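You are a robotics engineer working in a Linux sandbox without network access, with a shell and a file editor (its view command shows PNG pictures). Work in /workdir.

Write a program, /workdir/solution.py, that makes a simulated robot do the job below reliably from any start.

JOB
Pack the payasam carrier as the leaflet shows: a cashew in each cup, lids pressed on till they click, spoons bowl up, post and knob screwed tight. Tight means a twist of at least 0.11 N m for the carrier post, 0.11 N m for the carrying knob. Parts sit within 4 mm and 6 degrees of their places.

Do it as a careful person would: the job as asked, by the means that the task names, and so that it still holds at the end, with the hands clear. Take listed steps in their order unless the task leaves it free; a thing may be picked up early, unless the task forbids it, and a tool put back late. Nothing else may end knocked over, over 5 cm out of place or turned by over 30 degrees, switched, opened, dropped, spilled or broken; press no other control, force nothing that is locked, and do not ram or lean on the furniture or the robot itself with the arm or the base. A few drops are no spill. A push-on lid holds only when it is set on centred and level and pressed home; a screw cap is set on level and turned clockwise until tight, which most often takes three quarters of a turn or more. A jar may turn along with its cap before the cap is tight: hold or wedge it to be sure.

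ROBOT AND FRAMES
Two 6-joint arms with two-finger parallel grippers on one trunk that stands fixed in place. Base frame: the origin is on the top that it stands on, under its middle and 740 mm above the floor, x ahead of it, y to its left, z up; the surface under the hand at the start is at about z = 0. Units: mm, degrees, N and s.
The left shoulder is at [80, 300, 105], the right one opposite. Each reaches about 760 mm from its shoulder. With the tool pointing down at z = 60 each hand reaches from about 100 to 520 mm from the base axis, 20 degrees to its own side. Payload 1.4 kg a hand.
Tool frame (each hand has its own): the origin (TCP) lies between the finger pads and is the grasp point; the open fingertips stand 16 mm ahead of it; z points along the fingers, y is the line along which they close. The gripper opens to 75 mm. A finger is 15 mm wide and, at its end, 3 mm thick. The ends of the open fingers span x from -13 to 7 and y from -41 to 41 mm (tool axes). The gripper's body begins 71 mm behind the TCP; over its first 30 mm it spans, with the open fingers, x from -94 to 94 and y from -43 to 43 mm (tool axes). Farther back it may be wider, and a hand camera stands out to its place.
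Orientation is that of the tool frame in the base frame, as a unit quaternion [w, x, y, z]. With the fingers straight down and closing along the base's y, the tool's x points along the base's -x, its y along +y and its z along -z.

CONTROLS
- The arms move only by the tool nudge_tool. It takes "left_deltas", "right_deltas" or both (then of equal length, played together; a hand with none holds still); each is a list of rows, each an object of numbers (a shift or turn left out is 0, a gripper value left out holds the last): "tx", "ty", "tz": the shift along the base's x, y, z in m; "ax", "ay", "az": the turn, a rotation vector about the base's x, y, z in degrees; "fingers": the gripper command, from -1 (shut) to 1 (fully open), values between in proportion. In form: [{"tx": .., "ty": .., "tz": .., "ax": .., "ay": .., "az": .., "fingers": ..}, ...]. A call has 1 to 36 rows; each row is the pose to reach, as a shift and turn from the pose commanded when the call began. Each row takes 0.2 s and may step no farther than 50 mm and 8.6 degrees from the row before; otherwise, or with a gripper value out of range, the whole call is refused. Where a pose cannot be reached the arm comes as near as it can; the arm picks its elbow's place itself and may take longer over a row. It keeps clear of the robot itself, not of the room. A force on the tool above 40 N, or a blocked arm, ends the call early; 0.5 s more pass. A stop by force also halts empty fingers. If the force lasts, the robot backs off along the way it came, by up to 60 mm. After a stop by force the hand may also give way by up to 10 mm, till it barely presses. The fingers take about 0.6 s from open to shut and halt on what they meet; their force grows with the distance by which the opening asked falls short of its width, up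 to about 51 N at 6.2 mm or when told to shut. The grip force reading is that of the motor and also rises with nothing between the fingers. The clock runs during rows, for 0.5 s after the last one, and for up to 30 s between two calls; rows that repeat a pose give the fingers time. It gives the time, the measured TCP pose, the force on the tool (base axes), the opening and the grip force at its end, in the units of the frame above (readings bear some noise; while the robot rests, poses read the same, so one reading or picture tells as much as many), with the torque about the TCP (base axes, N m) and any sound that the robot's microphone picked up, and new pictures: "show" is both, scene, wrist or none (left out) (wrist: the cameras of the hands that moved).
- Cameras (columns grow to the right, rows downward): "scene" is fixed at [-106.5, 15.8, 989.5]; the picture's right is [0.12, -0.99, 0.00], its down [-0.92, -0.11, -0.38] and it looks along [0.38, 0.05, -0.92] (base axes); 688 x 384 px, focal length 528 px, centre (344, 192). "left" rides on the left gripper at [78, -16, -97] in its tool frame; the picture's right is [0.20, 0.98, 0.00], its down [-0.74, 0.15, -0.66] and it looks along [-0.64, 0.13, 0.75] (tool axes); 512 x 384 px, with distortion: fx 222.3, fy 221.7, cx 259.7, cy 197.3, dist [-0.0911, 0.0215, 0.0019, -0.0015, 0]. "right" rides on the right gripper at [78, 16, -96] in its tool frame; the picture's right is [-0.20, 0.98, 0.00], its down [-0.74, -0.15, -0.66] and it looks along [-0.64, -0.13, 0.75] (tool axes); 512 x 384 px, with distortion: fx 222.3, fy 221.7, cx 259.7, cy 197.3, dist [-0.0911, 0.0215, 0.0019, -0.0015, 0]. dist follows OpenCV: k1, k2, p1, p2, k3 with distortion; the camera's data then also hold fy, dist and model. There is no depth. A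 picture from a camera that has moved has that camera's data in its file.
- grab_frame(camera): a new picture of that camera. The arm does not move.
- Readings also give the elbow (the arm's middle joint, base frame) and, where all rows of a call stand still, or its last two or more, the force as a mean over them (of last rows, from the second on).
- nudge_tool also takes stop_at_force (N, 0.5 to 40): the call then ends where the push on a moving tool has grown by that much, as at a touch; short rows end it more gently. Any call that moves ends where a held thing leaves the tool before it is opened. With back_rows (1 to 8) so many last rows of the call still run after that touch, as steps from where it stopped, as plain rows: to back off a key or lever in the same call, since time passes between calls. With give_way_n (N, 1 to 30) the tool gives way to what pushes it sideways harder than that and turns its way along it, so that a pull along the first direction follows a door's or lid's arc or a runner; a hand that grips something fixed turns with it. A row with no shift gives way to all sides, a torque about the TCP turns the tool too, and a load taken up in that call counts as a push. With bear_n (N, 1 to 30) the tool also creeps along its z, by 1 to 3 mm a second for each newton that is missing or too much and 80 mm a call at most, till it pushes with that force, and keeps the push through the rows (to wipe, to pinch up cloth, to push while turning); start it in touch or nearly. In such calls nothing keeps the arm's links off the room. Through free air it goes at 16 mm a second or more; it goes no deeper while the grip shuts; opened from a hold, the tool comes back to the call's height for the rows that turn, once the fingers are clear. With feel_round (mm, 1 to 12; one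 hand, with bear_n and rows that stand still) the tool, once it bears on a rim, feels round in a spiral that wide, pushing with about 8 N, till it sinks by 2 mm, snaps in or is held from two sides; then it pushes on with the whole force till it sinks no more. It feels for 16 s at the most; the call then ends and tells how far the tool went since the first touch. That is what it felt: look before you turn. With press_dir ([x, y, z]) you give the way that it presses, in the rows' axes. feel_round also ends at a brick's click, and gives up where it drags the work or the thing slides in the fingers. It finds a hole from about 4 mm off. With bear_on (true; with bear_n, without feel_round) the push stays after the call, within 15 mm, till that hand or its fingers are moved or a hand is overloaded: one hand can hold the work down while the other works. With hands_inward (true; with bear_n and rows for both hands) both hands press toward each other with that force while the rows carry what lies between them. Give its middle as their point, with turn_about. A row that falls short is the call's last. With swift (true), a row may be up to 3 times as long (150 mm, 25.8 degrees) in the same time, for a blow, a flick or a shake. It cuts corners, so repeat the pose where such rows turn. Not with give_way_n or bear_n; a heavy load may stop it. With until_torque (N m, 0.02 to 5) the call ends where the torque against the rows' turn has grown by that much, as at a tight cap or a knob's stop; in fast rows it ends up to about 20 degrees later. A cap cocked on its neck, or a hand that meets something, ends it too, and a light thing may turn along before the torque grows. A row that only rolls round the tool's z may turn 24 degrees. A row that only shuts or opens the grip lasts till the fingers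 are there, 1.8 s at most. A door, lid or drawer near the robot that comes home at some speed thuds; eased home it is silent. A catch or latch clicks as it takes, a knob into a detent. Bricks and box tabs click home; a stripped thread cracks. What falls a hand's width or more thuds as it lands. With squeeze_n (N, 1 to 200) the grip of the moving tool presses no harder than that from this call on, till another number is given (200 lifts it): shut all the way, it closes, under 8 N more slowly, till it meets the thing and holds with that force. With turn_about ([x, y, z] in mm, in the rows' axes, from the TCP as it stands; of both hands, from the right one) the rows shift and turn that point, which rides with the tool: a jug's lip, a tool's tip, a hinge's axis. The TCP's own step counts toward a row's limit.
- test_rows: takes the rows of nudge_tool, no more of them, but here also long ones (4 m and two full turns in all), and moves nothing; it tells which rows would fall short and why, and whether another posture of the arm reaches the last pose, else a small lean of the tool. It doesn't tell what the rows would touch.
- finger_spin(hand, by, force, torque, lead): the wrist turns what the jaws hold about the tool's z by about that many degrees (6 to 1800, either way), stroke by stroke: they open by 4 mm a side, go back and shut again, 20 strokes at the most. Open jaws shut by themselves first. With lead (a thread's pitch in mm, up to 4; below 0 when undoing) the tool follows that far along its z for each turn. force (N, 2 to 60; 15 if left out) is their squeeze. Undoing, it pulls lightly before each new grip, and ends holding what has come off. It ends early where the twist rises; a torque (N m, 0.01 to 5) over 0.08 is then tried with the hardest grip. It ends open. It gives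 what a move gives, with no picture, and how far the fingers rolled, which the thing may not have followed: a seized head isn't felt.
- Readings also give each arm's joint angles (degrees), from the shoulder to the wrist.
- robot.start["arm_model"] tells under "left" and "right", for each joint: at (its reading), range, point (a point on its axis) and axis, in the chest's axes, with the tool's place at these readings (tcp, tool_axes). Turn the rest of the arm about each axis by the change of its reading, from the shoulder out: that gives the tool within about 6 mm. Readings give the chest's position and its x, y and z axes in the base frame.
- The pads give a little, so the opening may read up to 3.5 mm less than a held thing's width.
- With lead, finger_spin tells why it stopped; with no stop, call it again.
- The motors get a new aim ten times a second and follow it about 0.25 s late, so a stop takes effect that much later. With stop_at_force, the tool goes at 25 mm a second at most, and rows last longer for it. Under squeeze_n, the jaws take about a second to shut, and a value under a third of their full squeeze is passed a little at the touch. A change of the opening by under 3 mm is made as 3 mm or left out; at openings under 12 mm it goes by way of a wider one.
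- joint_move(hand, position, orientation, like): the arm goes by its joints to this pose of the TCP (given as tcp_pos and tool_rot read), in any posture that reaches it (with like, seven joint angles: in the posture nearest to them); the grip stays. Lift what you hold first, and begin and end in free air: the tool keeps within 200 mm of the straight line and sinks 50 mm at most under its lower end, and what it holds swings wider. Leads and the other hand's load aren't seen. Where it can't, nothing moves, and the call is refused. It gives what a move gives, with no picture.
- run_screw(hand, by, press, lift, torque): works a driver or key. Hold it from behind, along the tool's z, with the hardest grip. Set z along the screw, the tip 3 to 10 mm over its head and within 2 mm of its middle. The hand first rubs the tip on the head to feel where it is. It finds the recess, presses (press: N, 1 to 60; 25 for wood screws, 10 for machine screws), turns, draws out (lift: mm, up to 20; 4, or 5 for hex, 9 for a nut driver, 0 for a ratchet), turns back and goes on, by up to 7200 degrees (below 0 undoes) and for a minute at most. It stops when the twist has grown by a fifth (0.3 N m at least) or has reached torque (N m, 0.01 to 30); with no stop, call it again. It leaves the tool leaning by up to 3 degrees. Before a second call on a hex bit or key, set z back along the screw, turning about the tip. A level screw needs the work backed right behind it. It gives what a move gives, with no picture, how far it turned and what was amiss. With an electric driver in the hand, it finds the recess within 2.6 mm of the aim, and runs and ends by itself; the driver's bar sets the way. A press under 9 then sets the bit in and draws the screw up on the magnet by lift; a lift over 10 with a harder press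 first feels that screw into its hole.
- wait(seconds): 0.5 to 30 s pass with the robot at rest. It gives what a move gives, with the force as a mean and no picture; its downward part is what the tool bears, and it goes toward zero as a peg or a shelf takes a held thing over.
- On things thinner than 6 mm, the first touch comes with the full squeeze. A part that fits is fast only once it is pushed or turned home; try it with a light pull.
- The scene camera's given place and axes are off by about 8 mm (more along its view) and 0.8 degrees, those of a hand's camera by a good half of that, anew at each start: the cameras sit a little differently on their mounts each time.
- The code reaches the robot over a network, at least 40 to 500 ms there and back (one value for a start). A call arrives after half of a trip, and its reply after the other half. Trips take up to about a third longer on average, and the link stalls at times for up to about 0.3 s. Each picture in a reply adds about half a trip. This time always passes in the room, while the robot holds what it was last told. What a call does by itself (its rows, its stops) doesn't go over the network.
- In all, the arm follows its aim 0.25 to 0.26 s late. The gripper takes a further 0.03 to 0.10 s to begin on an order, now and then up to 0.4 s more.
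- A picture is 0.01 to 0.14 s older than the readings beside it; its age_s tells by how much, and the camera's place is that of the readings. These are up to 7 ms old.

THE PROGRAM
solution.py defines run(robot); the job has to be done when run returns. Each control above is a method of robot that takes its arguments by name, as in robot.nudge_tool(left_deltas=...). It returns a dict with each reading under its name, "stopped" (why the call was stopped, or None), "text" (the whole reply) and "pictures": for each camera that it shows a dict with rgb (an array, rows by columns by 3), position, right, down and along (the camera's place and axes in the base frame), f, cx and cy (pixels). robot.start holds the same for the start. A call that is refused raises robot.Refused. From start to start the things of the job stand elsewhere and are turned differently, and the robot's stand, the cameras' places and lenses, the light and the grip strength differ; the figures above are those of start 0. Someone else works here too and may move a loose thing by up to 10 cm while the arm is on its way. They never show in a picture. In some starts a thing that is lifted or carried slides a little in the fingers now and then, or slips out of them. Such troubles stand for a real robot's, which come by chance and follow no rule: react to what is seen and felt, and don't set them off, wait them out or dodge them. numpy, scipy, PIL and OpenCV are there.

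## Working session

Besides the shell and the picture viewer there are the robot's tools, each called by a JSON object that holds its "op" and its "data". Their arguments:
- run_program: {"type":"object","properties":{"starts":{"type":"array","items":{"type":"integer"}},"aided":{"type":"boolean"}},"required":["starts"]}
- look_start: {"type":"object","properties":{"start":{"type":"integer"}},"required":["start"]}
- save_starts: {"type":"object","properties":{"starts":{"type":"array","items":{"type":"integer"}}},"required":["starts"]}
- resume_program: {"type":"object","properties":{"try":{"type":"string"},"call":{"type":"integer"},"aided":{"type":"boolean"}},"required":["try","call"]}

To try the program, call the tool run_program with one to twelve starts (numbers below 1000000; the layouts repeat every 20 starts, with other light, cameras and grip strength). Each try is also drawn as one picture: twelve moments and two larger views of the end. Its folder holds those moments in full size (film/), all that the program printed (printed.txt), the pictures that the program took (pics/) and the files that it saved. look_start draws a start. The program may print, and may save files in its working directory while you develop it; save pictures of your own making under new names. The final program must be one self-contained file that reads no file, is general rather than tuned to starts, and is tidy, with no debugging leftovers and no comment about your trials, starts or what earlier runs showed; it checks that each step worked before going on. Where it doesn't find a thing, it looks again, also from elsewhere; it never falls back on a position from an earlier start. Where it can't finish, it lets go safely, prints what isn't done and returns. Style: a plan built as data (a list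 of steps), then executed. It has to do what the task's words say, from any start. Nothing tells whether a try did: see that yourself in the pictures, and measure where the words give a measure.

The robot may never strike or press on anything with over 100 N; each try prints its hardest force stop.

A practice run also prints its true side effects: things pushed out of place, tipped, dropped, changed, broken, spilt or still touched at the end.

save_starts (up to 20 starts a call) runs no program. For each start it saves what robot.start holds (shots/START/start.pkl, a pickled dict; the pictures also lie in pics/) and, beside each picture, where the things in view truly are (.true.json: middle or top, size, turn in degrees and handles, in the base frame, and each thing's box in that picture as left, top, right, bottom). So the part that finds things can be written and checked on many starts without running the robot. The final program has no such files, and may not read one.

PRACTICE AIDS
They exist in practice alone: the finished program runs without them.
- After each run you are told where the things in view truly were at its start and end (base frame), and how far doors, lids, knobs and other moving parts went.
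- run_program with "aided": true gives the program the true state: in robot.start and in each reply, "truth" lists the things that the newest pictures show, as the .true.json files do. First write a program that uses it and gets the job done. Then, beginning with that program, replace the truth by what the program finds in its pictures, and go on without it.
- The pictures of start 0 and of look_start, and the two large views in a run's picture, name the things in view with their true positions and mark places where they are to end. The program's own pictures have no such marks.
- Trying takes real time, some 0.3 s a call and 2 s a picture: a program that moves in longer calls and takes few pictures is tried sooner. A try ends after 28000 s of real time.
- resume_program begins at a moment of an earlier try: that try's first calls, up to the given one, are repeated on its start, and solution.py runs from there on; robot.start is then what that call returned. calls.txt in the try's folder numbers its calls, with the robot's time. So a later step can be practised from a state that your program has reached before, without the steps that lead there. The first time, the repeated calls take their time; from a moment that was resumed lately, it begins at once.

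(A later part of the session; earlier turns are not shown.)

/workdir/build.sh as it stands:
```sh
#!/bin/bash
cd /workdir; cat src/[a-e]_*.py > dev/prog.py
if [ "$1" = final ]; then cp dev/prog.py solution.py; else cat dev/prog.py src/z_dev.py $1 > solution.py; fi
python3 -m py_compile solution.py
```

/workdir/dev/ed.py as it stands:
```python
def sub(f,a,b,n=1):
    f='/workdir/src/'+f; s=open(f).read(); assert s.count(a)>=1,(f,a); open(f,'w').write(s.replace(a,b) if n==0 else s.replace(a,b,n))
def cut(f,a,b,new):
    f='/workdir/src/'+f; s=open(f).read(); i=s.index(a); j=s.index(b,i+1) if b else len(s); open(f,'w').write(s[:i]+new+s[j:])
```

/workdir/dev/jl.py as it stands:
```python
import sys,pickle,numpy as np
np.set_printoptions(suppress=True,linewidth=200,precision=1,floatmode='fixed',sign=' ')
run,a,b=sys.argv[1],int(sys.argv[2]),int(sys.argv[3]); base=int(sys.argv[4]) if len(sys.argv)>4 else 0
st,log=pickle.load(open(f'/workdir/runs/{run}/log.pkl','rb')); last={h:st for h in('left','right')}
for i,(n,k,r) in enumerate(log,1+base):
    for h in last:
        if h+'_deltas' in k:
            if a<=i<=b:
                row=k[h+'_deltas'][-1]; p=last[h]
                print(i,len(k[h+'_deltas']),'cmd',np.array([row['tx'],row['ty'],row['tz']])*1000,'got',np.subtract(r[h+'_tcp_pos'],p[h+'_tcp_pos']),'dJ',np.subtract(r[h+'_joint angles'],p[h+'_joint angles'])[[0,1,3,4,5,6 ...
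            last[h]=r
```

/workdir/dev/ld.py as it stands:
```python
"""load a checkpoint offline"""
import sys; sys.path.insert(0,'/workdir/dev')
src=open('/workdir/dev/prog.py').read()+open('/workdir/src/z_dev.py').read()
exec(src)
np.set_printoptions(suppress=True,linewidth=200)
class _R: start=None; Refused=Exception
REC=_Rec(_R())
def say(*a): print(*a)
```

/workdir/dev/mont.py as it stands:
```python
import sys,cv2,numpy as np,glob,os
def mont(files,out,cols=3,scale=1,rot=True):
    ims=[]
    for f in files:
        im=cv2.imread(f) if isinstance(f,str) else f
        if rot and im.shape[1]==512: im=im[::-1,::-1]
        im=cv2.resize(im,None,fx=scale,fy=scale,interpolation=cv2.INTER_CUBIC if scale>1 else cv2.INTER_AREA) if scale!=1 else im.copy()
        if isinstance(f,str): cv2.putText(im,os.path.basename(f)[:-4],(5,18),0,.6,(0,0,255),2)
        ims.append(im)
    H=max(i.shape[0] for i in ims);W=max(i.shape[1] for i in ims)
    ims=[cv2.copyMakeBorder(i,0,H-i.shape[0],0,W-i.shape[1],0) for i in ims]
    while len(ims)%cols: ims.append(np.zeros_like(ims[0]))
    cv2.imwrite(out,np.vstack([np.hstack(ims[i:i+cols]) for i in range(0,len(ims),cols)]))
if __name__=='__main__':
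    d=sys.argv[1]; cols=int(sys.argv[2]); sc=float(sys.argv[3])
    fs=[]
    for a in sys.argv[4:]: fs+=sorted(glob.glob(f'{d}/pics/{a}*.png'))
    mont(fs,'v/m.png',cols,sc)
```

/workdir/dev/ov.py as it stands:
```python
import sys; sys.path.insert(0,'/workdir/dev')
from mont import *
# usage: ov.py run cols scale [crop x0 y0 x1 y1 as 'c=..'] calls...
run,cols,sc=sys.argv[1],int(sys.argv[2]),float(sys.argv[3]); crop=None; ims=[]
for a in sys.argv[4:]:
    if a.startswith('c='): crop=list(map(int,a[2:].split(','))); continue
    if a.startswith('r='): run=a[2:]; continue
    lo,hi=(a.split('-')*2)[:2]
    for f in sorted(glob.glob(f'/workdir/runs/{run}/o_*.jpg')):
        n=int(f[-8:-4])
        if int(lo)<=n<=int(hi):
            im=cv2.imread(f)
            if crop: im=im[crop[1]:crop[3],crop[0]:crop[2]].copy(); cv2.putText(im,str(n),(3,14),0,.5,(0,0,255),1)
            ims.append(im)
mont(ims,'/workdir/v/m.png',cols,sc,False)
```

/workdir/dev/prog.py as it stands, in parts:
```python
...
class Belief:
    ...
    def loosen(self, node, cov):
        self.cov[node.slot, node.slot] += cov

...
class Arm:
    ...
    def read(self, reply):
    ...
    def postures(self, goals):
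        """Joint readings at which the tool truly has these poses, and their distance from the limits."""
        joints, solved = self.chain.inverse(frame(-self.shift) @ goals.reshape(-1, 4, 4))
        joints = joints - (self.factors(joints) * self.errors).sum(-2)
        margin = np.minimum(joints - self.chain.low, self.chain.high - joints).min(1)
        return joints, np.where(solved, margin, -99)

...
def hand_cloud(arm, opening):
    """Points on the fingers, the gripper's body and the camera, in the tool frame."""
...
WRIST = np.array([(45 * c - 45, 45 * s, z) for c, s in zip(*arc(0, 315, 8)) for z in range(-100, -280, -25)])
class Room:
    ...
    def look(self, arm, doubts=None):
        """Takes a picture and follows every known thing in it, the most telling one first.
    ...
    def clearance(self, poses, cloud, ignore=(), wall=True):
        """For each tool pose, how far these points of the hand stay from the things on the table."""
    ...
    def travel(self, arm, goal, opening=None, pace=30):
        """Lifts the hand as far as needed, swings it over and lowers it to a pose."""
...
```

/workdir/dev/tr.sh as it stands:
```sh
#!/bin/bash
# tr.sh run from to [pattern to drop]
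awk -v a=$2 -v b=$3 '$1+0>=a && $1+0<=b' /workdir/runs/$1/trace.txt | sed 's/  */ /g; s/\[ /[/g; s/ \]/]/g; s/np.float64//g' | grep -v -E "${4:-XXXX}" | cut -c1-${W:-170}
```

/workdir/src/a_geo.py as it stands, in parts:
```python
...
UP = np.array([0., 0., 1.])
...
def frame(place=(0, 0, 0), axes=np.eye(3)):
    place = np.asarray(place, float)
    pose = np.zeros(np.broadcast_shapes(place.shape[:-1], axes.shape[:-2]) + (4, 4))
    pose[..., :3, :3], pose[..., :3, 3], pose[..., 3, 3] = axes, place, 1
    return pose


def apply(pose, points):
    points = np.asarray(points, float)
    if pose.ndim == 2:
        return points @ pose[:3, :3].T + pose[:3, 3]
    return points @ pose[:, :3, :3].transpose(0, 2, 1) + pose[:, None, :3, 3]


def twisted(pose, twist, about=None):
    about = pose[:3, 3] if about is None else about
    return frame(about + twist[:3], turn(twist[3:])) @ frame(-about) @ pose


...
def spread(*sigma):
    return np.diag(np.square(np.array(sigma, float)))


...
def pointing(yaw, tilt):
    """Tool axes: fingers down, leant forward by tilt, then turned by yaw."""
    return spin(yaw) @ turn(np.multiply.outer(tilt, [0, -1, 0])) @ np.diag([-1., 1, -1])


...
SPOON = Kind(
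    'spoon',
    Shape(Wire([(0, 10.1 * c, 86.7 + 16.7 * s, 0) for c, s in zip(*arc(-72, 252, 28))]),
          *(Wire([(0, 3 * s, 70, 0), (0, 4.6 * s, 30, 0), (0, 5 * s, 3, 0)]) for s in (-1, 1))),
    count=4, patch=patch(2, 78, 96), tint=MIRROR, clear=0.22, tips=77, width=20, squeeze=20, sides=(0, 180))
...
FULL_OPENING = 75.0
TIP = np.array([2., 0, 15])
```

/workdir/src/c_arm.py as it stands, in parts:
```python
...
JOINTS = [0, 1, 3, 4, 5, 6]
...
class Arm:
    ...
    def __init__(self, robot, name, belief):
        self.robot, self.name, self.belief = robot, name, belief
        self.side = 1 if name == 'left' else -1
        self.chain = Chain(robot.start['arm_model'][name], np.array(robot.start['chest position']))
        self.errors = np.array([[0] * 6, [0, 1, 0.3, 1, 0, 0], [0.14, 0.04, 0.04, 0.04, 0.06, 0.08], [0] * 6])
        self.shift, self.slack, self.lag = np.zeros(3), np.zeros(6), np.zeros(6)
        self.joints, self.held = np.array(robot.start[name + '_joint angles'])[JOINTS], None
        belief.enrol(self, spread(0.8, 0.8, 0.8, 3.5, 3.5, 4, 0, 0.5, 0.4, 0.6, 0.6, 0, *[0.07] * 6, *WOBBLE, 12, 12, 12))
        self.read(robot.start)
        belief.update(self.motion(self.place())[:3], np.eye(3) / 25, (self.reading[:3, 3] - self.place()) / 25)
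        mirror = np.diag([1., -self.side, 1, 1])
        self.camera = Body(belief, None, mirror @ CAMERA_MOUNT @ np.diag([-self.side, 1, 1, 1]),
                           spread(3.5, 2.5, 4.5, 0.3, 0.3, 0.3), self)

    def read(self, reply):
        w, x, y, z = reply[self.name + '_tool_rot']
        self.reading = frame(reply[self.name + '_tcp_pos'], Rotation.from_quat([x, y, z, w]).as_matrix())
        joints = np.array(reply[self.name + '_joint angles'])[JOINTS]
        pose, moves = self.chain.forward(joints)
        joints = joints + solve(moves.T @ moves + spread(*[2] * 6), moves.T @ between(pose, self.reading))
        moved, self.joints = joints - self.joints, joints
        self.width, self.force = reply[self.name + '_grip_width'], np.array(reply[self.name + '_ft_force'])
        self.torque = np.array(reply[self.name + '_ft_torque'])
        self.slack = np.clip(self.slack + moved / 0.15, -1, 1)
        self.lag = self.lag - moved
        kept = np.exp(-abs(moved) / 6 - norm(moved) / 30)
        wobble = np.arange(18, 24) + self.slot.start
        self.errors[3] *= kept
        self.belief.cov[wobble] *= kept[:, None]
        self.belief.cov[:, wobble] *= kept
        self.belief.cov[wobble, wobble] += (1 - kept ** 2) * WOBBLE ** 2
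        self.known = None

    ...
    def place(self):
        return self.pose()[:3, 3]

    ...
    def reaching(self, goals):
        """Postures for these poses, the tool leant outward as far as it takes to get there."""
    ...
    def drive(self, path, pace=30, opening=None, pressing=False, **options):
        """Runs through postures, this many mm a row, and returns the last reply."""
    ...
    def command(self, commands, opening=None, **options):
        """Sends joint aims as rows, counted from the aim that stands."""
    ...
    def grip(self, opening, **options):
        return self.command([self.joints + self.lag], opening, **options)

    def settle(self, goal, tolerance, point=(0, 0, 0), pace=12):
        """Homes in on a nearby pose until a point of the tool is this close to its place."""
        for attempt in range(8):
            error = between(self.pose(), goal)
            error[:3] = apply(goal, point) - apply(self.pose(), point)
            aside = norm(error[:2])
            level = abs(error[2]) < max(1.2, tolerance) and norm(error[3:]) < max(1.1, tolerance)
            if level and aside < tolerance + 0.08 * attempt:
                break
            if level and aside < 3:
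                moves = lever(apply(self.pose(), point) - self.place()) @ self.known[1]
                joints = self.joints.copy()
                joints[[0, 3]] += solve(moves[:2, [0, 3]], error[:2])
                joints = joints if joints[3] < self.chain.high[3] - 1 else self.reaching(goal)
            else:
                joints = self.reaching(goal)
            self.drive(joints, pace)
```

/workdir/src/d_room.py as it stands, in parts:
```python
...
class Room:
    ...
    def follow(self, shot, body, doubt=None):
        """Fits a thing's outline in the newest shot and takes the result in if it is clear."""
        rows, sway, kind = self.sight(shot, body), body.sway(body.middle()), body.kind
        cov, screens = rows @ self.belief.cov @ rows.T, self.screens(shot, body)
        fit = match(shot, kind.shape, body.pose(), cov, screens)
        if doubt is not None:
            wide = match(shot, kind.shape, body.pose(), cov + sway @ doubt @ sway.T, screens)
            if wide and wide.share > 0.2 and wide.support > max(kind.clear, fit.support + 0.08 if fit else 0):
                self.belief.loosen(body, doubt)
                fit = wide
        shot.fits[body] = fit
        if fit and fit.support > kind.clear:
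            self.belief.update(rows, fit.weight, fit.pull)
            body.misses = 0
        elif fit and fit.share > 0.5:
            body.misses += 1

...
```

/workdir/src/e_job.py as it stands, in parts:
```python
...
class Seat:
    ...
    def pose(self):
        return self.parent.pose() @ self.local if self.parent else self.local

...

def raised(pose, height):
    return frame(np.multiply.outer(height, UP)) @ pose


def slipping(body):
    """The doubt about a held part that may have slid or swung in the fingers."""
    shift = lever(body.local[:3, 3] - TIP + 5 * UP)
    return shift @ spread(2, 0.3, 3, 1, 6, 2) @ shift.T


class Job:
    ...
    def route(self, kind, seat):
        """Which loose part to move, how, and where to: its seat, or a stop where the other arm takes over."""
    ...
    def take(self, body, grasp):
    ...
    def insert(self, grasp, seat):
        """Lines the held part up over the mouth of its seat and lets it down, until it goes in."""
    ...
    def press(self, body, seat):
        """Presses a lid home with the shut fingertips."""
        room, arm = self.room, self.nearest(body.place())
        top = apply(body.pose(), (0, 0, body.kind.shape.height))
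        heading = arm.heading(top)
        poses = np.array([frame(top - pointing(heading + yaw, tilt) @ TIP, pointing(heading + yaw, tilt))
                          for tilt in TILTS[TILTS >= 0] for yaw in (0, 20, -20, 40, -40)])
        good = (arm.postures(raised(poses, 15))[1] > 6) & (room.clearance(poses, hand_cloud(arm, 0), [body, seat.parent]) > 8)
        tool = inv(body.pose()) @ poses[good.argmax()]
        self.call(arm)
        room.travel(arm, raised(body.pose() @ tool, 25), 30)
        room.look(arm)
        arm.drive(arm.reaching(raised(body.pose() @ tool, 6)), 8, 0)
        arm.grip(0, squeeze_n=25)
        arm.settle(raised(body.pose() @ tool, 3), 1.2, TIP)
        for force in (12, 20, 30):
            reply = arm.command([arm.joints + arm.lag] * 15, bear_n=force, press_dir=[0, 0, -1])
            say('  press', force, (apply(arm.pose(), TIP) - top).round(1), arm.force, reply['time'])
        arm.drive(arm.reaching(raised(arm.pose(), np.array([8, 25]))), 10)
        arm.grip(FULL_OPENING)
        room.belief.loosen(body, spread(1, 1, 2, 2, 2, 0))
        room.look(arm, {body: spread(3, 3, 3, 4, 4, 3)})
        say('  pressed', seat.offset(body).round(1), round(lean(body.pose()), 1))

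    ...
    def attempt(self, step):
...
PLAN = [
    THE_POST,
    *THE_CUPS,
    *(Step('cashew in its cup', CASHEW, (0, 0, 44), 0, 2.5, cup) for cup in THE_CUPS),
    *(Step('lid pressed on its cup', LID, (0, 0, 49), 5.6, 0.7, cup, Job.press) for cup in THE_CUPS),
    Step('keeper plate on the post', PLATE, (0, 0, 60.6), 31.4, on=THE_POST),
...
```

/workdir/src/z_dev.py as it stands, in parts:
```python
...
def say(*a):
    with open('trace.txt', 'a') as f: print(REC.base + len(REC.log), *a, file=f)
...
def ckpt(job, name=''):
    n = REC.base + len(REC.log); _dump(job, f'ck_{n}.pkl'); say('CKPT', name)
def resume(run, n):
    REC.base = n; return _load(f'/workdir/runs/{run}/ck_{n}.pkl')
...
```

View /workdir/v/m.png

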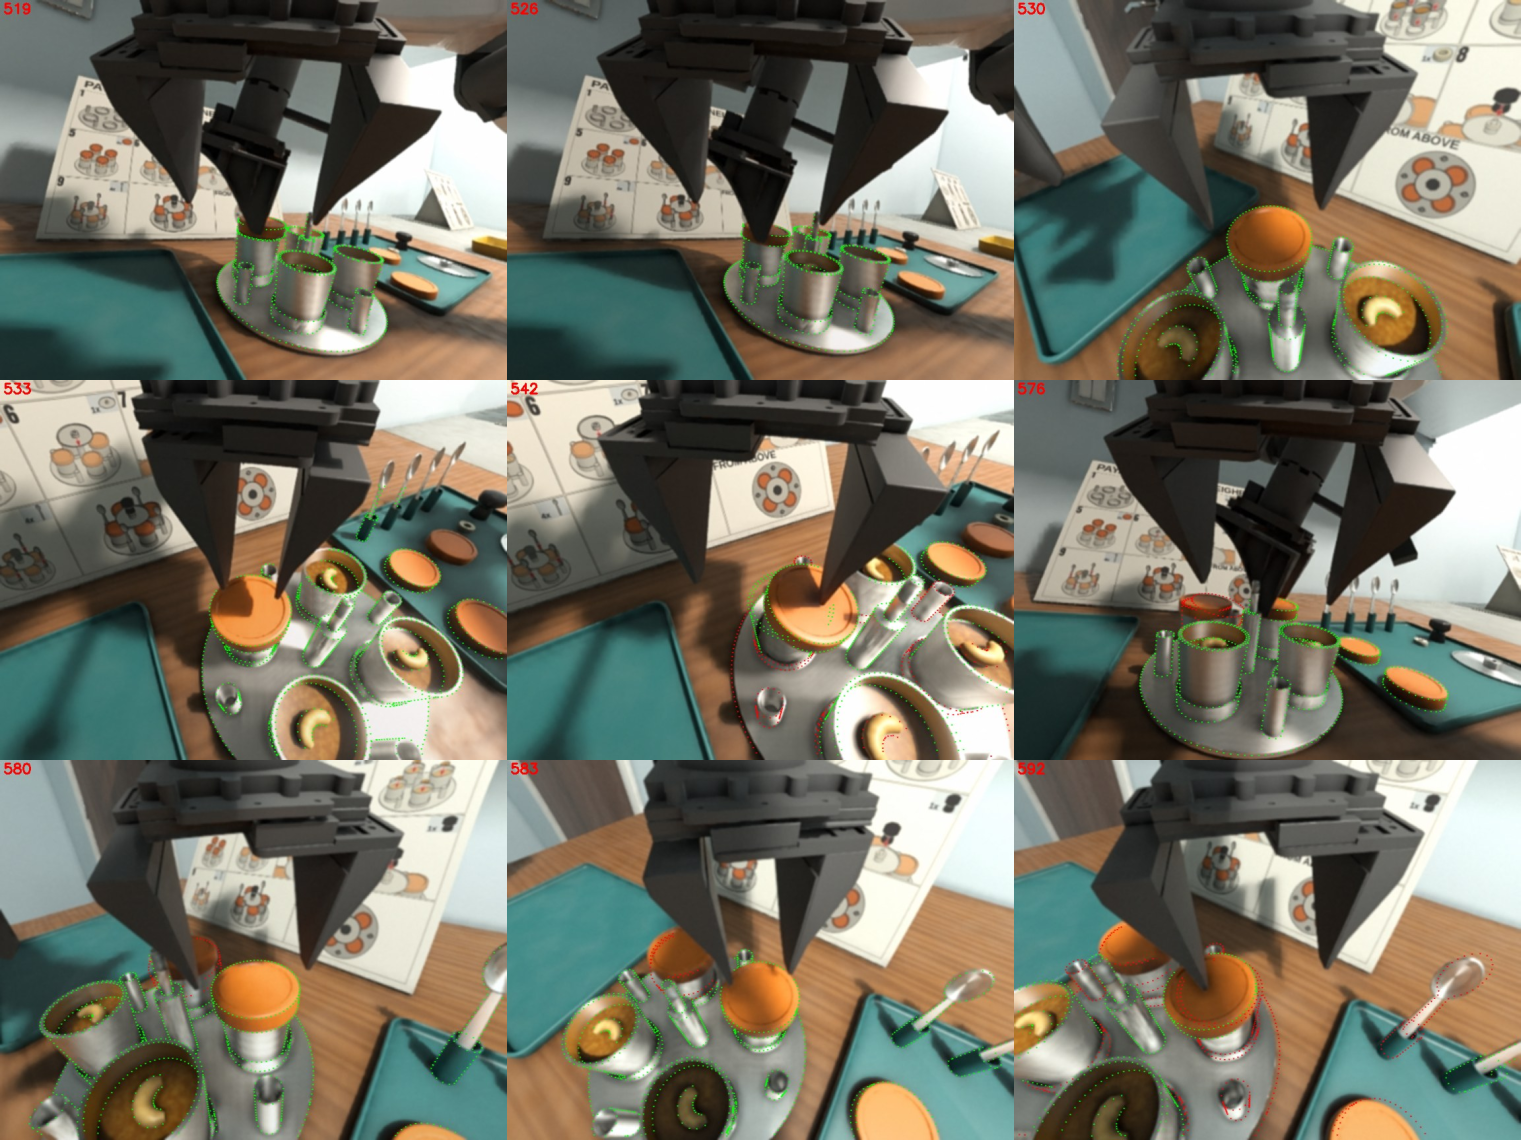

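```bash
cd /workdir && python3 dev/jl.py 014_start12 128 136; python3 dev/jl.py 014_start12 197 203; python3 - <<'E'
import sys; sys.path.insert(0,'dev')
from ed import *
sub('c_arm.py',"""        self.torque = np.array(reply[self.name + '_ft_torque'])
""","""        self.torque = np.array(reply[self.name + '_ft_torque'])
        self.clicked = self.clicked or any(sound in str(reply.get('heard')) for sound in ('snap', 'click'))
""")
sub('c_arm.py',"""        self.joints, self.held = np.array(robot.start[name + '_joint angles'])[JOINTS], None
""","""        self.joints, self.held = np.array(robot.start[name + '_joint angles'])[JOINTS], None
        self.clicked = False
""")
sub('c_arm.py',"""    def settle(self""","""    def rise(self, height):
        \"\"\"Goes straight up, however far below the tool its aim has been pressing.\"\"\"
        start = self.pose()
        for _ in range(6):
            left = start[2, 3] + height - self.place()[2]
            if left < 4:
                break
            self.drive(self.reaching(raised(start, height - np.linspace(left, 0, int(left / 12) + 2)[1:])), 10)

    def settle(self""")
cut('e_job.py',"def raised(pose","def slipping","")
sub('a_geo.py',"def twisted(","""def raised(pose, height):
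    return frame(np.multiply.outer(height, UP)) @ pose


def twisted(""")
cut('e_job.py',"        for force in (12, 20, 30):","        room.belief.loosen(body, spread(1, 1, 2","""        for force in (12, 18, 24, 30):
            reply = arm.command([arm.joints + arm.lag] * 12, bear_n=force, press_dir=[0, 0, -1])
            say('  press', force, (apply(arm.pose(), TIP) - top).round(1), arm.force, reply['time'])
            if arm.clicked:
                break
        arm.rise(25)
        arm.grip(FULL_OPENING)
""")
sub('e_job.py',"""        top = apply(body.pose(), (0, 0, body.kind.shape.height))
""","""        top = apply(body.pose(), (0, 0, body.kind.shape.height))
        arm.clicked = False
""")
sub('e_job.py',"LID, (0, 0, 49), 5.6, 0.7","LID, (0, 0, 47), 7.6, 0.7")
sub('d_room.py',"elif fit and fit.share > 0.5:","elif fit and fit.share > 0.5 and fit.support < 0.6 * kind.clear:")
E
cat > dev/x4.py <<'E'
def experiment(robot):
    job = resume('018_start12', 495)
    for a in job.arms: a.clicked = False
    for i, step in list(enumerate(PLAN))[9:]:
        say('STEP', i, step.text); job.attempt(step); ckpt(job, f'after {i}')
E
./build.sh dev/x4.py
```

```text
128 1 cmd [-1.3 -0.2  3.3] got [-1.7  1.1 -0.3] dJ [ 0.0  0.1 -0.1  0.6  0.0 -0.5] F [-2.6  2.9 -0.7]
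129 1 cmd [ 1.7 -2.0 10.8] got [ 0.6 -2.0  2.1] dJ [ 0.3 -0.1 -0.4  0.0  0.3  0.3] F [ 1.6 -0.5 -1.3]
130 1 cmd [ 0.0  0.0  0.0] got [-0.1  0.1  0.1] dJ [ 0.0  0.1  0.0  0.1  0.0  0.0] F [-1.0  1.5  0.1]
131 1 cmd [ 0.0  0.0  0.0] got [ 0.0  0.0  0.0] dJ [ 0.0  0.0  0.0  0.0  0.0  0.0] F [-0.4  0.2  0.2]
132 34 cmd [-7.8  1.9 -8.7] got [-4.8  0.7 -5.1] dJ [  13.4    4.7   -6.4    1.3    0.7 -156.8] F [ 5.6 -5.1  9.0]
133 1 cmd [ 0.0  0.0  0.0] got [ 0.1  0.2 -9.2] dJ [ 0.0  0.6  1.2 -1.6  0.0 -0.1] F [ 0.0  1.0  2.3]
135 35 cmd [ 5.4  0.7  6.8] got [ 3.5 -2.3 -2.3] dJ [-13.5  -4.4   7.9  -3.4  -1.6 156.0] F [ 3.1 -3.8  0.2]
197 1 cmd [ 0.0  0.0  0.0] got [ 0.0  0.0  0.1] dJ [ 0.0  0.0  0.0  0.0  0.0  0.0] F [ 0.7 -0.7  3.3]
198 34 cmd [-5.8 -1.9  3.5] got [-1.6 -3.0 -1.2] dJ [  4.1   9.4 -14.1   3.5   0.0 -68.0] F [ 1.6 -1.6  2.4]
199 1 cmd [ 0.0  0.0  0.0] got [ 0.2  0.1  0.0] dJ [ 0.0  0.0  0.0  0.0  0.0  0.1] F [ 1.6  0.2  0.9]
201 15 cmd [ 1.6  3.5  3.3] got [-0.6  2.6 -0.5] dJ [-3.8 -9.6 14.8 -3.9  0.0 68.4] F [ 4.9 -3.6  1.1]
203 1 cmd [ 2.2 -0.5  4.1] got [ 0.7  1.1  0.7] dJ [-0.3  0.0 -0.2  0.2 -0.2  0.0] F [ 0.1 -1.0 -2.3]
```

{"op": "resume_program", "data": {"try": "018_start12", "call": 495}}

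```text
start 12: the program ran to its end; ended at 1696 s after 604 calls; force stops 0; side effects: pc spoon3 is still touched; picture: runs/019_start12/film.png
truly, at the start (base frame, mm): carrier base middle [315.0, 20.0, 22.0], turned -90.0 degrees; payasam cup middle [287.0, 192.0, 32.0], turned 122.0 degrees; payasam spoon middle [414.0, -140.0, 56.0], turned -90.0 degrees; payasam cup middle [265.0, 280.0, 32.0], turned 90.0 degrees; fried cashew middle [223.0, 341.0, 9.0], turned 4.0 degrees; payasam spoon middle [414.0, -190.0, 56.0], turned -90.0 degrees; payasam cup middle [375.0, 190.0, 32.0], turned 90.0 degrees; fried cashew middle [320.0, 304.0, 9.0], turned 25.0 degrees; payasam spoon middle [414.0, -240.0, 56.0], turned -90.0 degrees; payasam cup middle [375.0, 280.0, 32.0], turned 90.0 degrees; fried cashew middle [428.0, 318.0, 9.0], turned 134.0 degrees; payasam spoon middle [414.0, -290.0, 56.0], turned -90.0 degrees; keeper plate middle [265.0, -333.0, 10.0], turned 90.0 degrees; thick washer middle [350.0, -298.0, 8.0], turned 90.0 degrees; cup lid middle [253.0, -145.0, 10.0], turned 90.0 degrees; cup lid middle [253.0, -230.0, 10.0], turned 90.0 degrees
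truly, at the end (base frame, mm): carrier base middle [315.0, 20.0, 22.0], turned -90.0 degrees; payasam cup middle [274.0, -21.0, 35.0], turned 71.0 degrees; payasam spoon middle [414.0, -140.0, 56.0], turned -90.0 degrees; payasam cup middle [274.0, 60.0, 35.0], turned 50.0 degrees; payasam spoon middle [414.0, -190.0, 56.0], turned -90.0 degrees; payasam cup middle [355.0, 60.0, 35.0], turned 100.0 degrees; payasam spoon middle [414.0, -240.0, 56.0], turned -90.0 degrees; payasam cup middle [354.0, -20.0, 35.0], turned 39.0 degrees; payasam spoon middle [392.0, 20.0, 95.0], turned -92.0 degrees; keeper plate middle [316.0, 20.0, 74.0], turned 151.0 degrees; thick washer middle [315.0, 19.0, 84.0], turned 131.0 degrees; cup lid middle [274.0, -21.0, 60.0], turned 59.0 degrees; cup lid middle [355.0, 60.0, 60.0], turned 119.0 degrees; cup lid middle [274.0, 60.0, 60.0], turned 80.0 degrees; cup lid middle [354.0, -20.0, 60.0], turned 131.0 degrees; carrier post middle [315.0, 20.0, 53.0], turned 152.0 degrees
 say('STEP', i, step.text); job.attempt(step); ckpt(job, f'after {i}')
                               ~~~~~~~~~~~^^^^^^
  File "solution.py", line 1460, in attempt
    return self.do(step)
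           ~~~~~~~^^^^^^
  File "solution.py", line 1470, in do
    self.packed[step] = self.move(step.kind, seat)
                        ~~~~~~~~~^^^^^^^^^^^^^^^^^
  File "solution.py", line 1364, in move
    self.insert(grasp, stop)
    ~~~~~~~~~~~^^^^^^^^^^^^^
  File "solution.py", line 1341, in insert
    raise Trouble(f'the {body.kind.name} does not go in')
<run_path>.Trouble: the spoon does not go in

real 1391 cpu 44
```

```bash
cd /workdir && W=170 dev/tr.sh 019_start12 495 1200 'settle|look' | head -110
```

```text
495 STEP 9 lid pressed on its cup
495 ROUTE lid [252. -231. 4.] [354. 60. 54.] 0.0 right 10.0 20.0 40.0 direct
512 width 57.6
525 first [0.4 0.5 1.9] 0.4 [-3.5 -4.2 -0.3]
527 seen [0.8 0.2 2.2] 4.4
530 second [1.2 0.2 0.8] 1.3 [-7.9 -10.5 -4.]
534 placed [1.4 0.2 -1.1] 0.9
541 ! heard: snap ['heard']
541 press 12 [0.5 -1.1 -1.1] [3.9 -4.5 11.7] 806.9
549 pressed [0.7 -0.9 -2.7] 1.4
549 CKPT after 9
549 STEP 10 lid pressed on its cup
549 ROUTE lid [336. -231. 4.] [354. -19. 54.] 0.6 right 20.0 10.0 100.0 direct
567 width 57.2
582 first [-0.3 0.3 1.6] 0.0 [-0.2 -0.1 1.5]
584 seen [0.3 0.3 3.8] 1.0
587 second [0.6 0.7 2.1] 1.1 [-1.6 0. 3.4]
591 placed [0.8 0.6 -0.5] 0.4
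598 ! heard: snap ['heard']
598 press 12 [-1.2 -0.2 -1.3] [4.1 2.4 11.5] 880.3
606 pressed [0.5 0.2 -2.4] 1.5
606 CKPT after 10
606 STEP 11 lid pressed on its cup
606 ROUTE lid [336. -145. 4.] [274. 60. 55.] 0.8 right 10.0 80.0 110.0 direct
620 width 57.2
633 first [-0.7 0.7 3.] 0.5 [0.9 1.6 2.7]
635 seen [-0. 0. 5.1] 2.5
638 second [0.1 -0.9 2.1] 2.7 [0. -1. -0.6]
642 placed [-0.7 0.6 -0.4] 1.1
650 press 12 [1.1 -0.1 -0.3] [3.3 -2.6 12.4] 946.4
651 ! heard: snap ['heard']
651 press 18 [1.4 -0.4 -1.8] [3.8 -2.9 18.8] 949.5
657 pressed [0.5 -0.1 -2.2] 2.8
657 CKPT after 11
657 STEP 12 lid pressed on its cup
657 ROUTE lid [252. -146. 4.] [273. -22. 55.] 1.0 left 10.0 320.0 340.0 direct
672 width 57.6
687 first [0.3 -0.5 -0.] 0.1 [0.4 -0.7 3.1]
689 seen [-0.4 0.1 2.5] 0.7
692 second [0.7 -0.4 0.4] 0.9 [2.7 -6.2 7.4]
696 placed [1.2 0.1 -0.7] 1.1
703 press 12 [-1. -0. 1.] [2.9 3.3 12.7] 1014.5
704 ! heard: snap ['heard']
704 press 18 [-1.1 0.4 -1.1] [1.2 1.8 17.9] 1017.6
710 pressed [-0.1 1.1 -3.2] 0.7
710 CKPT after 12
710 STEP 13 keeper plate on the post
710 ROUTE plate [265. -334. 4.] [314. 19. 68.] 0.7 right 10.0 350.0 350.0 direct
720 width 18.7
733 first [0.6 0.2 25.3] 0.2 [2.3 4.3 2.2]
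735 seen [0.8 -0.1 24.3] 0.9
738 second [0.1 -0.8 -0.2] 0.3 [0.5 -1.4 1.8]
742 placed [0.4 -0.4 -1.2] 0.7
742 CKPT after 13
742 STEP 14 washer on the post
742 ROUTE washer [349. -298. 4.] [315. 20. 79.] 1.8 right 20.0 0.0 340.0 direct
757 width 16.9
772 first [0.8 -0.7 19.6] 0.8 [2. 4.1 5.7]
773 stirred [-0.2 -0.5 18.7] 0.7 [2.5 3.4 3.7]
775 seen [-0.2 -0.4 18.8] 0.8
781 first [0.7 -0.6 19.1] 0.3 [3.6 5.7 5.5]
782 stirred [0.1 -1.2 13.1] 0.3 [3.1 3.7 1.1]
784 seen [0.3 -1.3 12.7] 2.9
787 second [0.6 -0.2 1.8] 0.8 [-2.2 -2.6 1.2]
791 placed [0.6 -0.9 -0.6] 0.7
791 CKPT after 14
791 STEP 15 knob screwed on the post
791 ROUTE knob [357. -356. 4.] [315. 20. 93.] 0.0 right 10.0 350.0 350.0 direct
804 width 34.6
817 first [0.9 -1. 2.1] 0.3 [3.9 4.8 4.2]
819 seen [-0.3 -0.5 2.1] 1.7
822 second [-0.4 -0.4 2.3] 1.6 [4.1 4.2 5.4]
826 placed [0.1 -0.6 1.6] 1.9
826 SWING left 10.0 32.25903143017925 -127.74096856982075
837 stroke 159 34.6 [-0.27 -0.34 1.62] 2.0 [0.08 0.09 0.08] [313.8 18.9 0.1] 0.2
847 stroke 160 34.9 [-0.41 -0.3 1.13] 1.7 [0.08 0.05 0.07] [313.7 18.8 0.1] 0.2
856 stroke 159 34.9 [-0.61 -0.26 0.91] 1.6 [0.08 0.06 0.01] [313.6 18.9 0.1] 0.2
866 stroke 160 34.9 [-0.71 -0.28 0.25] 1.4 [0.17 0.01 0.07] [313.7 18.8 0.1] 0.1
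875 stroke 159 34.9 [-0.76 -0.24 -0.17] 1.4 [0.07 -0.04 0.03] [313.7 18.8 0.1] 0.1
885 stroke 159 34.9 [-0.86 -0.21 -0.57] 1.3 [0.08 0.05 0.07] [313.7 18.8 0.1] 0.1
894 stroke 159 34.6 [-0.9 -0.2 -1.21] 1.2 [0.04 -0.01 0.03] [313.6 18.9 0.1] 0.1
905 stroke 159 34.9 [-0.98 -0.19 -1.58] 1.1 [0.07 0.04 0.08] [313.8 18.9 0.1] 0.1
914 stroke 159 34.9 [-1.03 -0.14 -2.03] 1.1 [0.06 0.03 0.06] [313.7 18.9 0.1] 0.1
923 stroke 159 34.6 [-0.99 -0.22 -2.6] 0.9 [0.09 -0.03 0.09] [313.7 18.7 0.1] 0.1
934 stroke 159 34.9 [-1.1 -0.21 -2.83] 0.9 [0.06 -0.07 0.03] [313.7 18.7 0.1] 0.2
943 stroke 159 34.9 [-1.01 -0.24 -3.35] 0.9 [0.15 0.01 0.09] [313.7 18.6 0.1] 0.1
954 stroke 160 34.9 [-1.09 -0.24 -3.79] 0.8 [0.09 0.02 0.04] [313.6 18.8 0.1] 0.1
964 stroke 159 34.6 [-1.17 -0.25 -4.16] 0.9 [0.05 0.03 0.06] [313.5 19. 0.1] 0.2
971 ! stopped in row 15 (left hand): the torque grew by the amount asked; the commanded pose is now the measured one []
973 stroke 71 34.9 [-0.74 -0.1 -5.1] 1.0 [0.03 0.02 -0.07] [314.1 19.5 0.1] 0.3
979 ! stopped in row 3 (left hand): the torque grew by the amount asked; the commanded pose is now the measured one []
981 stroke 2 34.9 [-0.66 -0.3 -5.33] 1.0 [0. 0. -0.1] [314. 19. 0.1] -0.0
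983 CKPT after 15
983 STEP 16 spoon in its tube
983 ROUTE spoon [410. -289. 4.] [392. 19. 5.] 0.9 right 20.0 0.0 0.0 direct
996 width 20.2
1017 first [0.5 1.9 35.8] 0.9 [2.8 1.5 3.9]
1018 stirred [4.5 1.5 36.] 1.4 [5.3 5.4 4.9]
1020 seen [1.5 1.5 35.7] 1.6
1029 first [0.9 -1.5 35.2] 0.6 [3.8 3.4 5.]
1030 stirred [2.4 1.2 35.3] 1.2 [5.2 4. 5.1]
1032 seen [1.9 0.8 35.8] 0.9
1037 first [2.6 -0.7 35.1] 0.5 [4.4 5.9 4.7]
1038 stirred [3.6 0.2 34.8] 1.2 [1.3 -1.3 1.5]
1040 seen [1.7 -0.4 35.5] 0.5
1052 first [0.2 0.7 35.2] 0.7 [2.3 3.8 5.1]
1053 stirred [1. 3.8 35.5] 1.2 [1.2 1.4 2.]
1055 seen [1.6 3. 35.7] 0.9
1064 first [-1.1 0.8 35.2] 0.1 [4.8 5.7 6.5]
1065 stirred [0.6 2. 35.] 0.9 [4.3 5. 4.3]
```

```bash
cd /workdir && W=200 dev/tr.sh 019_start12 983 1020 'XXX' | head -40;  python3 dev/ov.py 019_start12 3 0.66 986 992 996-1003 1019 1020
```

```text
983 look l [0.1 -0.1 0.6] carrier:0.39/0.3 knob:0.40/1.0
983 CKPT after 15
983 STEP 16 spoon in its tube
983 ROUTE spoon [410. -289. 4.] [392. 19. 5.] 0.9 right 20.0 0.0 0.0 direct
986 look r [0.8 1.1 -0.2] spoon:0.49/0.8
987 settle 0 [-0.5 -0.3 0.7] -> [-0.5 -0.3 0.7] [-0.2 0.2 -0.6]
988 look r [0.4 -0.1 0.1] spoon:0.45/0.8
991 settle 2 [-1.8 -0.6 3.7] -> [-0.6 -0.4 -1.2] [0.1 0. 0.1]
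992 look r [0.7 0.7 0.7] stand:0.27/1.0
992 settle 0 [0.2 0.4 -0.5] -> [0.2 0.4 -0.5] [0.2 -0.2 0.1]
996 look r [0.5 0.2 0.4] spoon:0.60/0.8>[-2.8 -0.5 1.5 -0.2 -2. -0.4]
996 width 20.2
998 look r [-0.2 -0.8 0.] carrier:0.46/0.1 spoon:0.55/0.8>[-1.8 -0.9 2.4 -0.2 -0.4 -2.4]
1000 look r [0.1 -0.4 -1.] spoon:0.54/0.8>[1.2 0.2 -0.3 -0.5 0.9 -0.8] carrier:0.41/0.4
1002 look r [-0. -0.5 0.5] carrier:0.38/0.1 spoon:0.57/0.8>[-0.5 -0.1 0.2 -0.2 -0.4 -0.8]
1004 look r [0. -0.1 -0.1] carrier:0.39/0.1 spoon:0.59/0.8>[-1.5 -0.3 0.8 -0. -1. -0.6]
1005 look l [-0.1 -0.2 -0.6] carrier:0.46/0.5 spoon:0.53/0.8>[2.6 0.4 -1.5 -0.8 1.5 -1.8]
1010 settle 4 [-2.9 0.7 -1.5] -> [-0.7 -0.4 -0.3] [-0. 0. -0.1]
1011 look r [0.1 -0.4 0.4] carrier:0.46/0.1 spoon:0.56/0.8
1012 look l [-0.1 -0. -0.2] carrier:0.44/0.5 spoon:0.50/0.7>[-0.3 -0.1 -0. -0.3 -0.2 -0.9]
1016 settle 4 [0.4 -1. 1.3] -> [0.6 0.6 0.8] [0. -0. 0.1]
1017 first [0.5 1.9 35.8] 0.9 [2.8 1.5 3.9]
1018 stirred [4.5 1.5 36.] 1.4 [5.3 5.4 4.9]
1019 look r [-0. -0.3 0.3] carrier:0.42/0.1 spoon:0.58/0.8>[3.5 0.4 -1.2 -0.3 2.4 -0.]
1020 look l [-0.1 0. -0.2] carrier:0.38/0.5 spoon:0.47/0.6
1020 seen [1.5 1.5 35.7] 1.6
```

View /workdir/v/m.png

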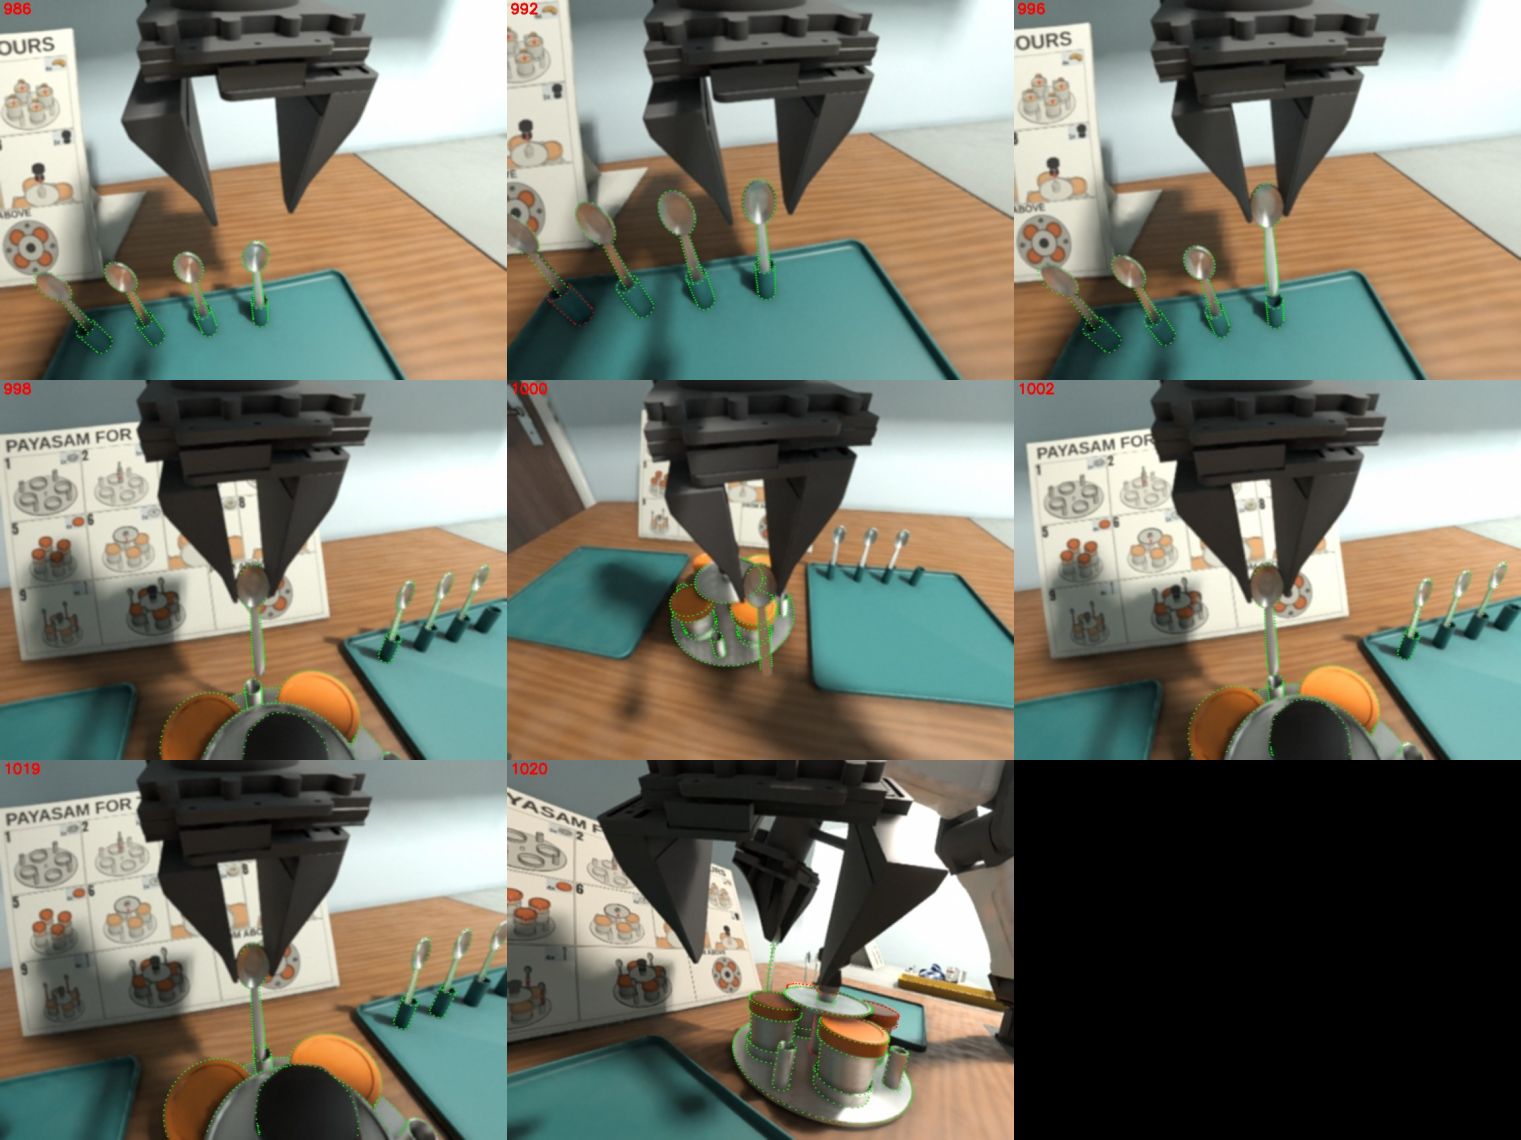

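```bash
cd /workdir && ls runs/019_start12/pics | sed -n '200,204p'; python3 - <<'E'
import cv2,glob,numpy as np,re
fs=sorted(glob.glob('runs/019_start12/pics/*_right.png')); print(len(fs),fs[-3:])
E
W=200 dev/tr.sh 019_start12 1021 1200 'settle|look l|look r' | tail -12; python3 dev/ov.py 019_start12 6 2.5 c=340,380,440,520 1002 1011 1019 1025 1031 1039 1054 1066 1075-1100
```

```text
701_left.png
713_left.json
713_left.png
715_left.json
715_left.png
94 ['runs/019_start12/pics/878_right.png', 'runs/019_start12/pics/881_right.png', 'runs/019_start12/pics/886_right.png']
1067 seen [-1.1 2.2 35.3] 1.0
1073 first [1.9 -0.7 35.3] 0.7 [3.2 4.6 5.4]
1074 stirred [4.2 1.8 35.] 1.4 [1.5 1. 2.1]
1076 seen [2.4 2. 35.4] 0.6
1087 first [2.9 0.1 35.3] 0.7 [4.1 5.3 7.6]
1088 stirred [4.2 0.1 35.5] 1.0 [4.8 4.5 3.2]
1090 seen [0. 0.3 35.8] 1.3
1096 first [-3.4 0.1 35.6] 0.7 [-2.5 -1.6 -0.5]
1097 stirred [1.4 1.7 35.8] 1.1 [0.7 2. 1.1]
1099 seen [2.4 0.6 36.7] 1.1
1099 TROUBLE the spoon does not go in
1099 Traceback (most recent call last):
```

View /workdir/v/m.png

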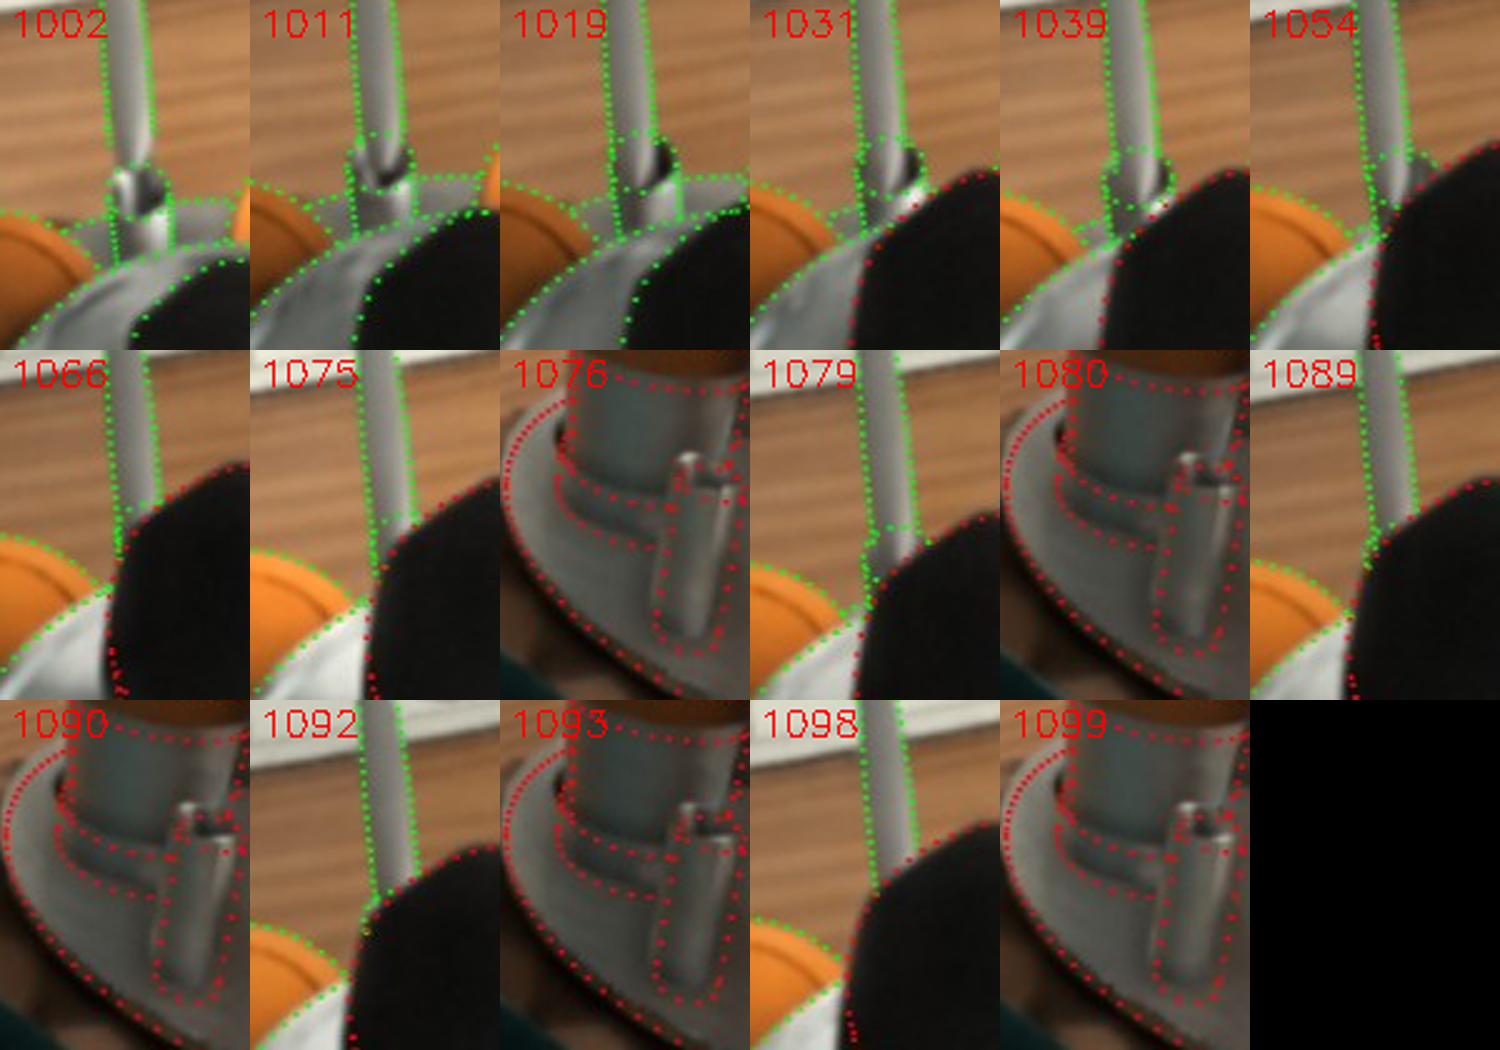

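```bash
cd /workdir && cat > dev/x6.py <<'E'
def experiment(robot):
    job = resume('019_start12', 983); room = job.room; L, R = job.arms
    seat = job.seat(PLAN[16]); body, grasp, stop = job.route(SPOON, seat); job.take(body, grasp); ckpt(job, 'held')
    room.travel(L, frame((250, 110, 215), pointing(-60, 45)), 75)
    for yaw in (120, 75, 30, -15, -50):
        room.travel(R, frame((285, 10, 290), pointing(yaw, 20)))
        room.look(R); room.look(L, {body: slipping(body)})
        _pk.dump((L.camera.pose(), R.camera.pose(), body.pose()), open(f'sp_{REC.base + len(REC.log)}.pkl', 'wb'))
E
cat > dev/t8.py <<'E'
exec(open('/workdir/dev/ld.py').read())
job=resume('019_start12',983); L,R=job.arms
def gap(a,b): return cdist(apply(a,np.vstack([hand_cloud(L,75),WRIST])),apply(b,np.vstack([hand_cloud(R,20),WRIST]))).min()
for pl,y,t in (((230,130,150),-60,45),((220,120,150),-60,45),((230,110,150),-70,45),((240,130,130),-70,45)):
  a=frame(pl,pointing(y,t)); print(pl,L.postures(a)[1], (a@L.camera.local)[:3,3].round(), job.room.clearance(a,hand_cloud(L,75)))
  for yaw in (110,70,30,-10,-50):
    b=frame((240,-20,230),pointing(yaw,20)); print('  ',yaw,R.postures(b)[1].round(),gap(a,b).round())
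E
python3 dev/t8.py
```

```text
(230, 130, 150) [42.85426364] [155. 230. 164.] [20.]
   110 [1.] 79.0
   70 [10.] 74.0
   30 [7.] 85.0
   -10 [-6.] 59.0
   -50 [-23.] 11.0
(220, 120, 150) [42.39862921] [145. 220. 164.] [20.]
   110 [1.] 76.0
   70 [10.] 70.0
   30 [7.] 80.0
   -10 [-6.] 48.0
   -50 [-23.] 11.0
(230, 110, 150) [45.04431899] [174. 222. 164.] [20.]
   110 [1.] 74.0
   70 [10.] 64.0
   30 [7.] 75.0
   -10 [-6.] 47.0
   -50 [-23.] 12.0
(240, 130, 130) [41.19079002] [184. 242. 144.] [20.]
   110 [1.] 95.0
   70 [10.] 87.0
   30 [7.] 97.0
   -10 [-6.] 77.0
   -50 [-23.] 31.0
```

```bash
cd /workdir && cat > dev/x6.py <<'E'
def experiment(robot):
    job = resume('019_start12', 983); room = job.room; L, R = job.arms
    seat = job.seat(PLAN[16]); body, grasp, stop = job.route(SPOON, seat); job.take(body, grasp); ckpt(job, 'held')
    room.travel(R, frame((240, -20, 240), pointing(100, 20)))
    room.travel(L, frame((215, 85, 145), pointing(-75, 55)), 75)
    for yaw in (100, 70, 45, 15, 5):
        room.travel(R, frame((240, -20, 240), pointing(yaw, 20)))
        room.look(R); room.look(L, {body: slipping(body)})
        _pk.dump((L.camera.pose(), R.camera.pose(), body.pose()), open(f'sp_{REC.base + len(REC.log)}.pkl', 'wb'))
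E
./build.sh dev/x6.py
```

```text
(no output)
```

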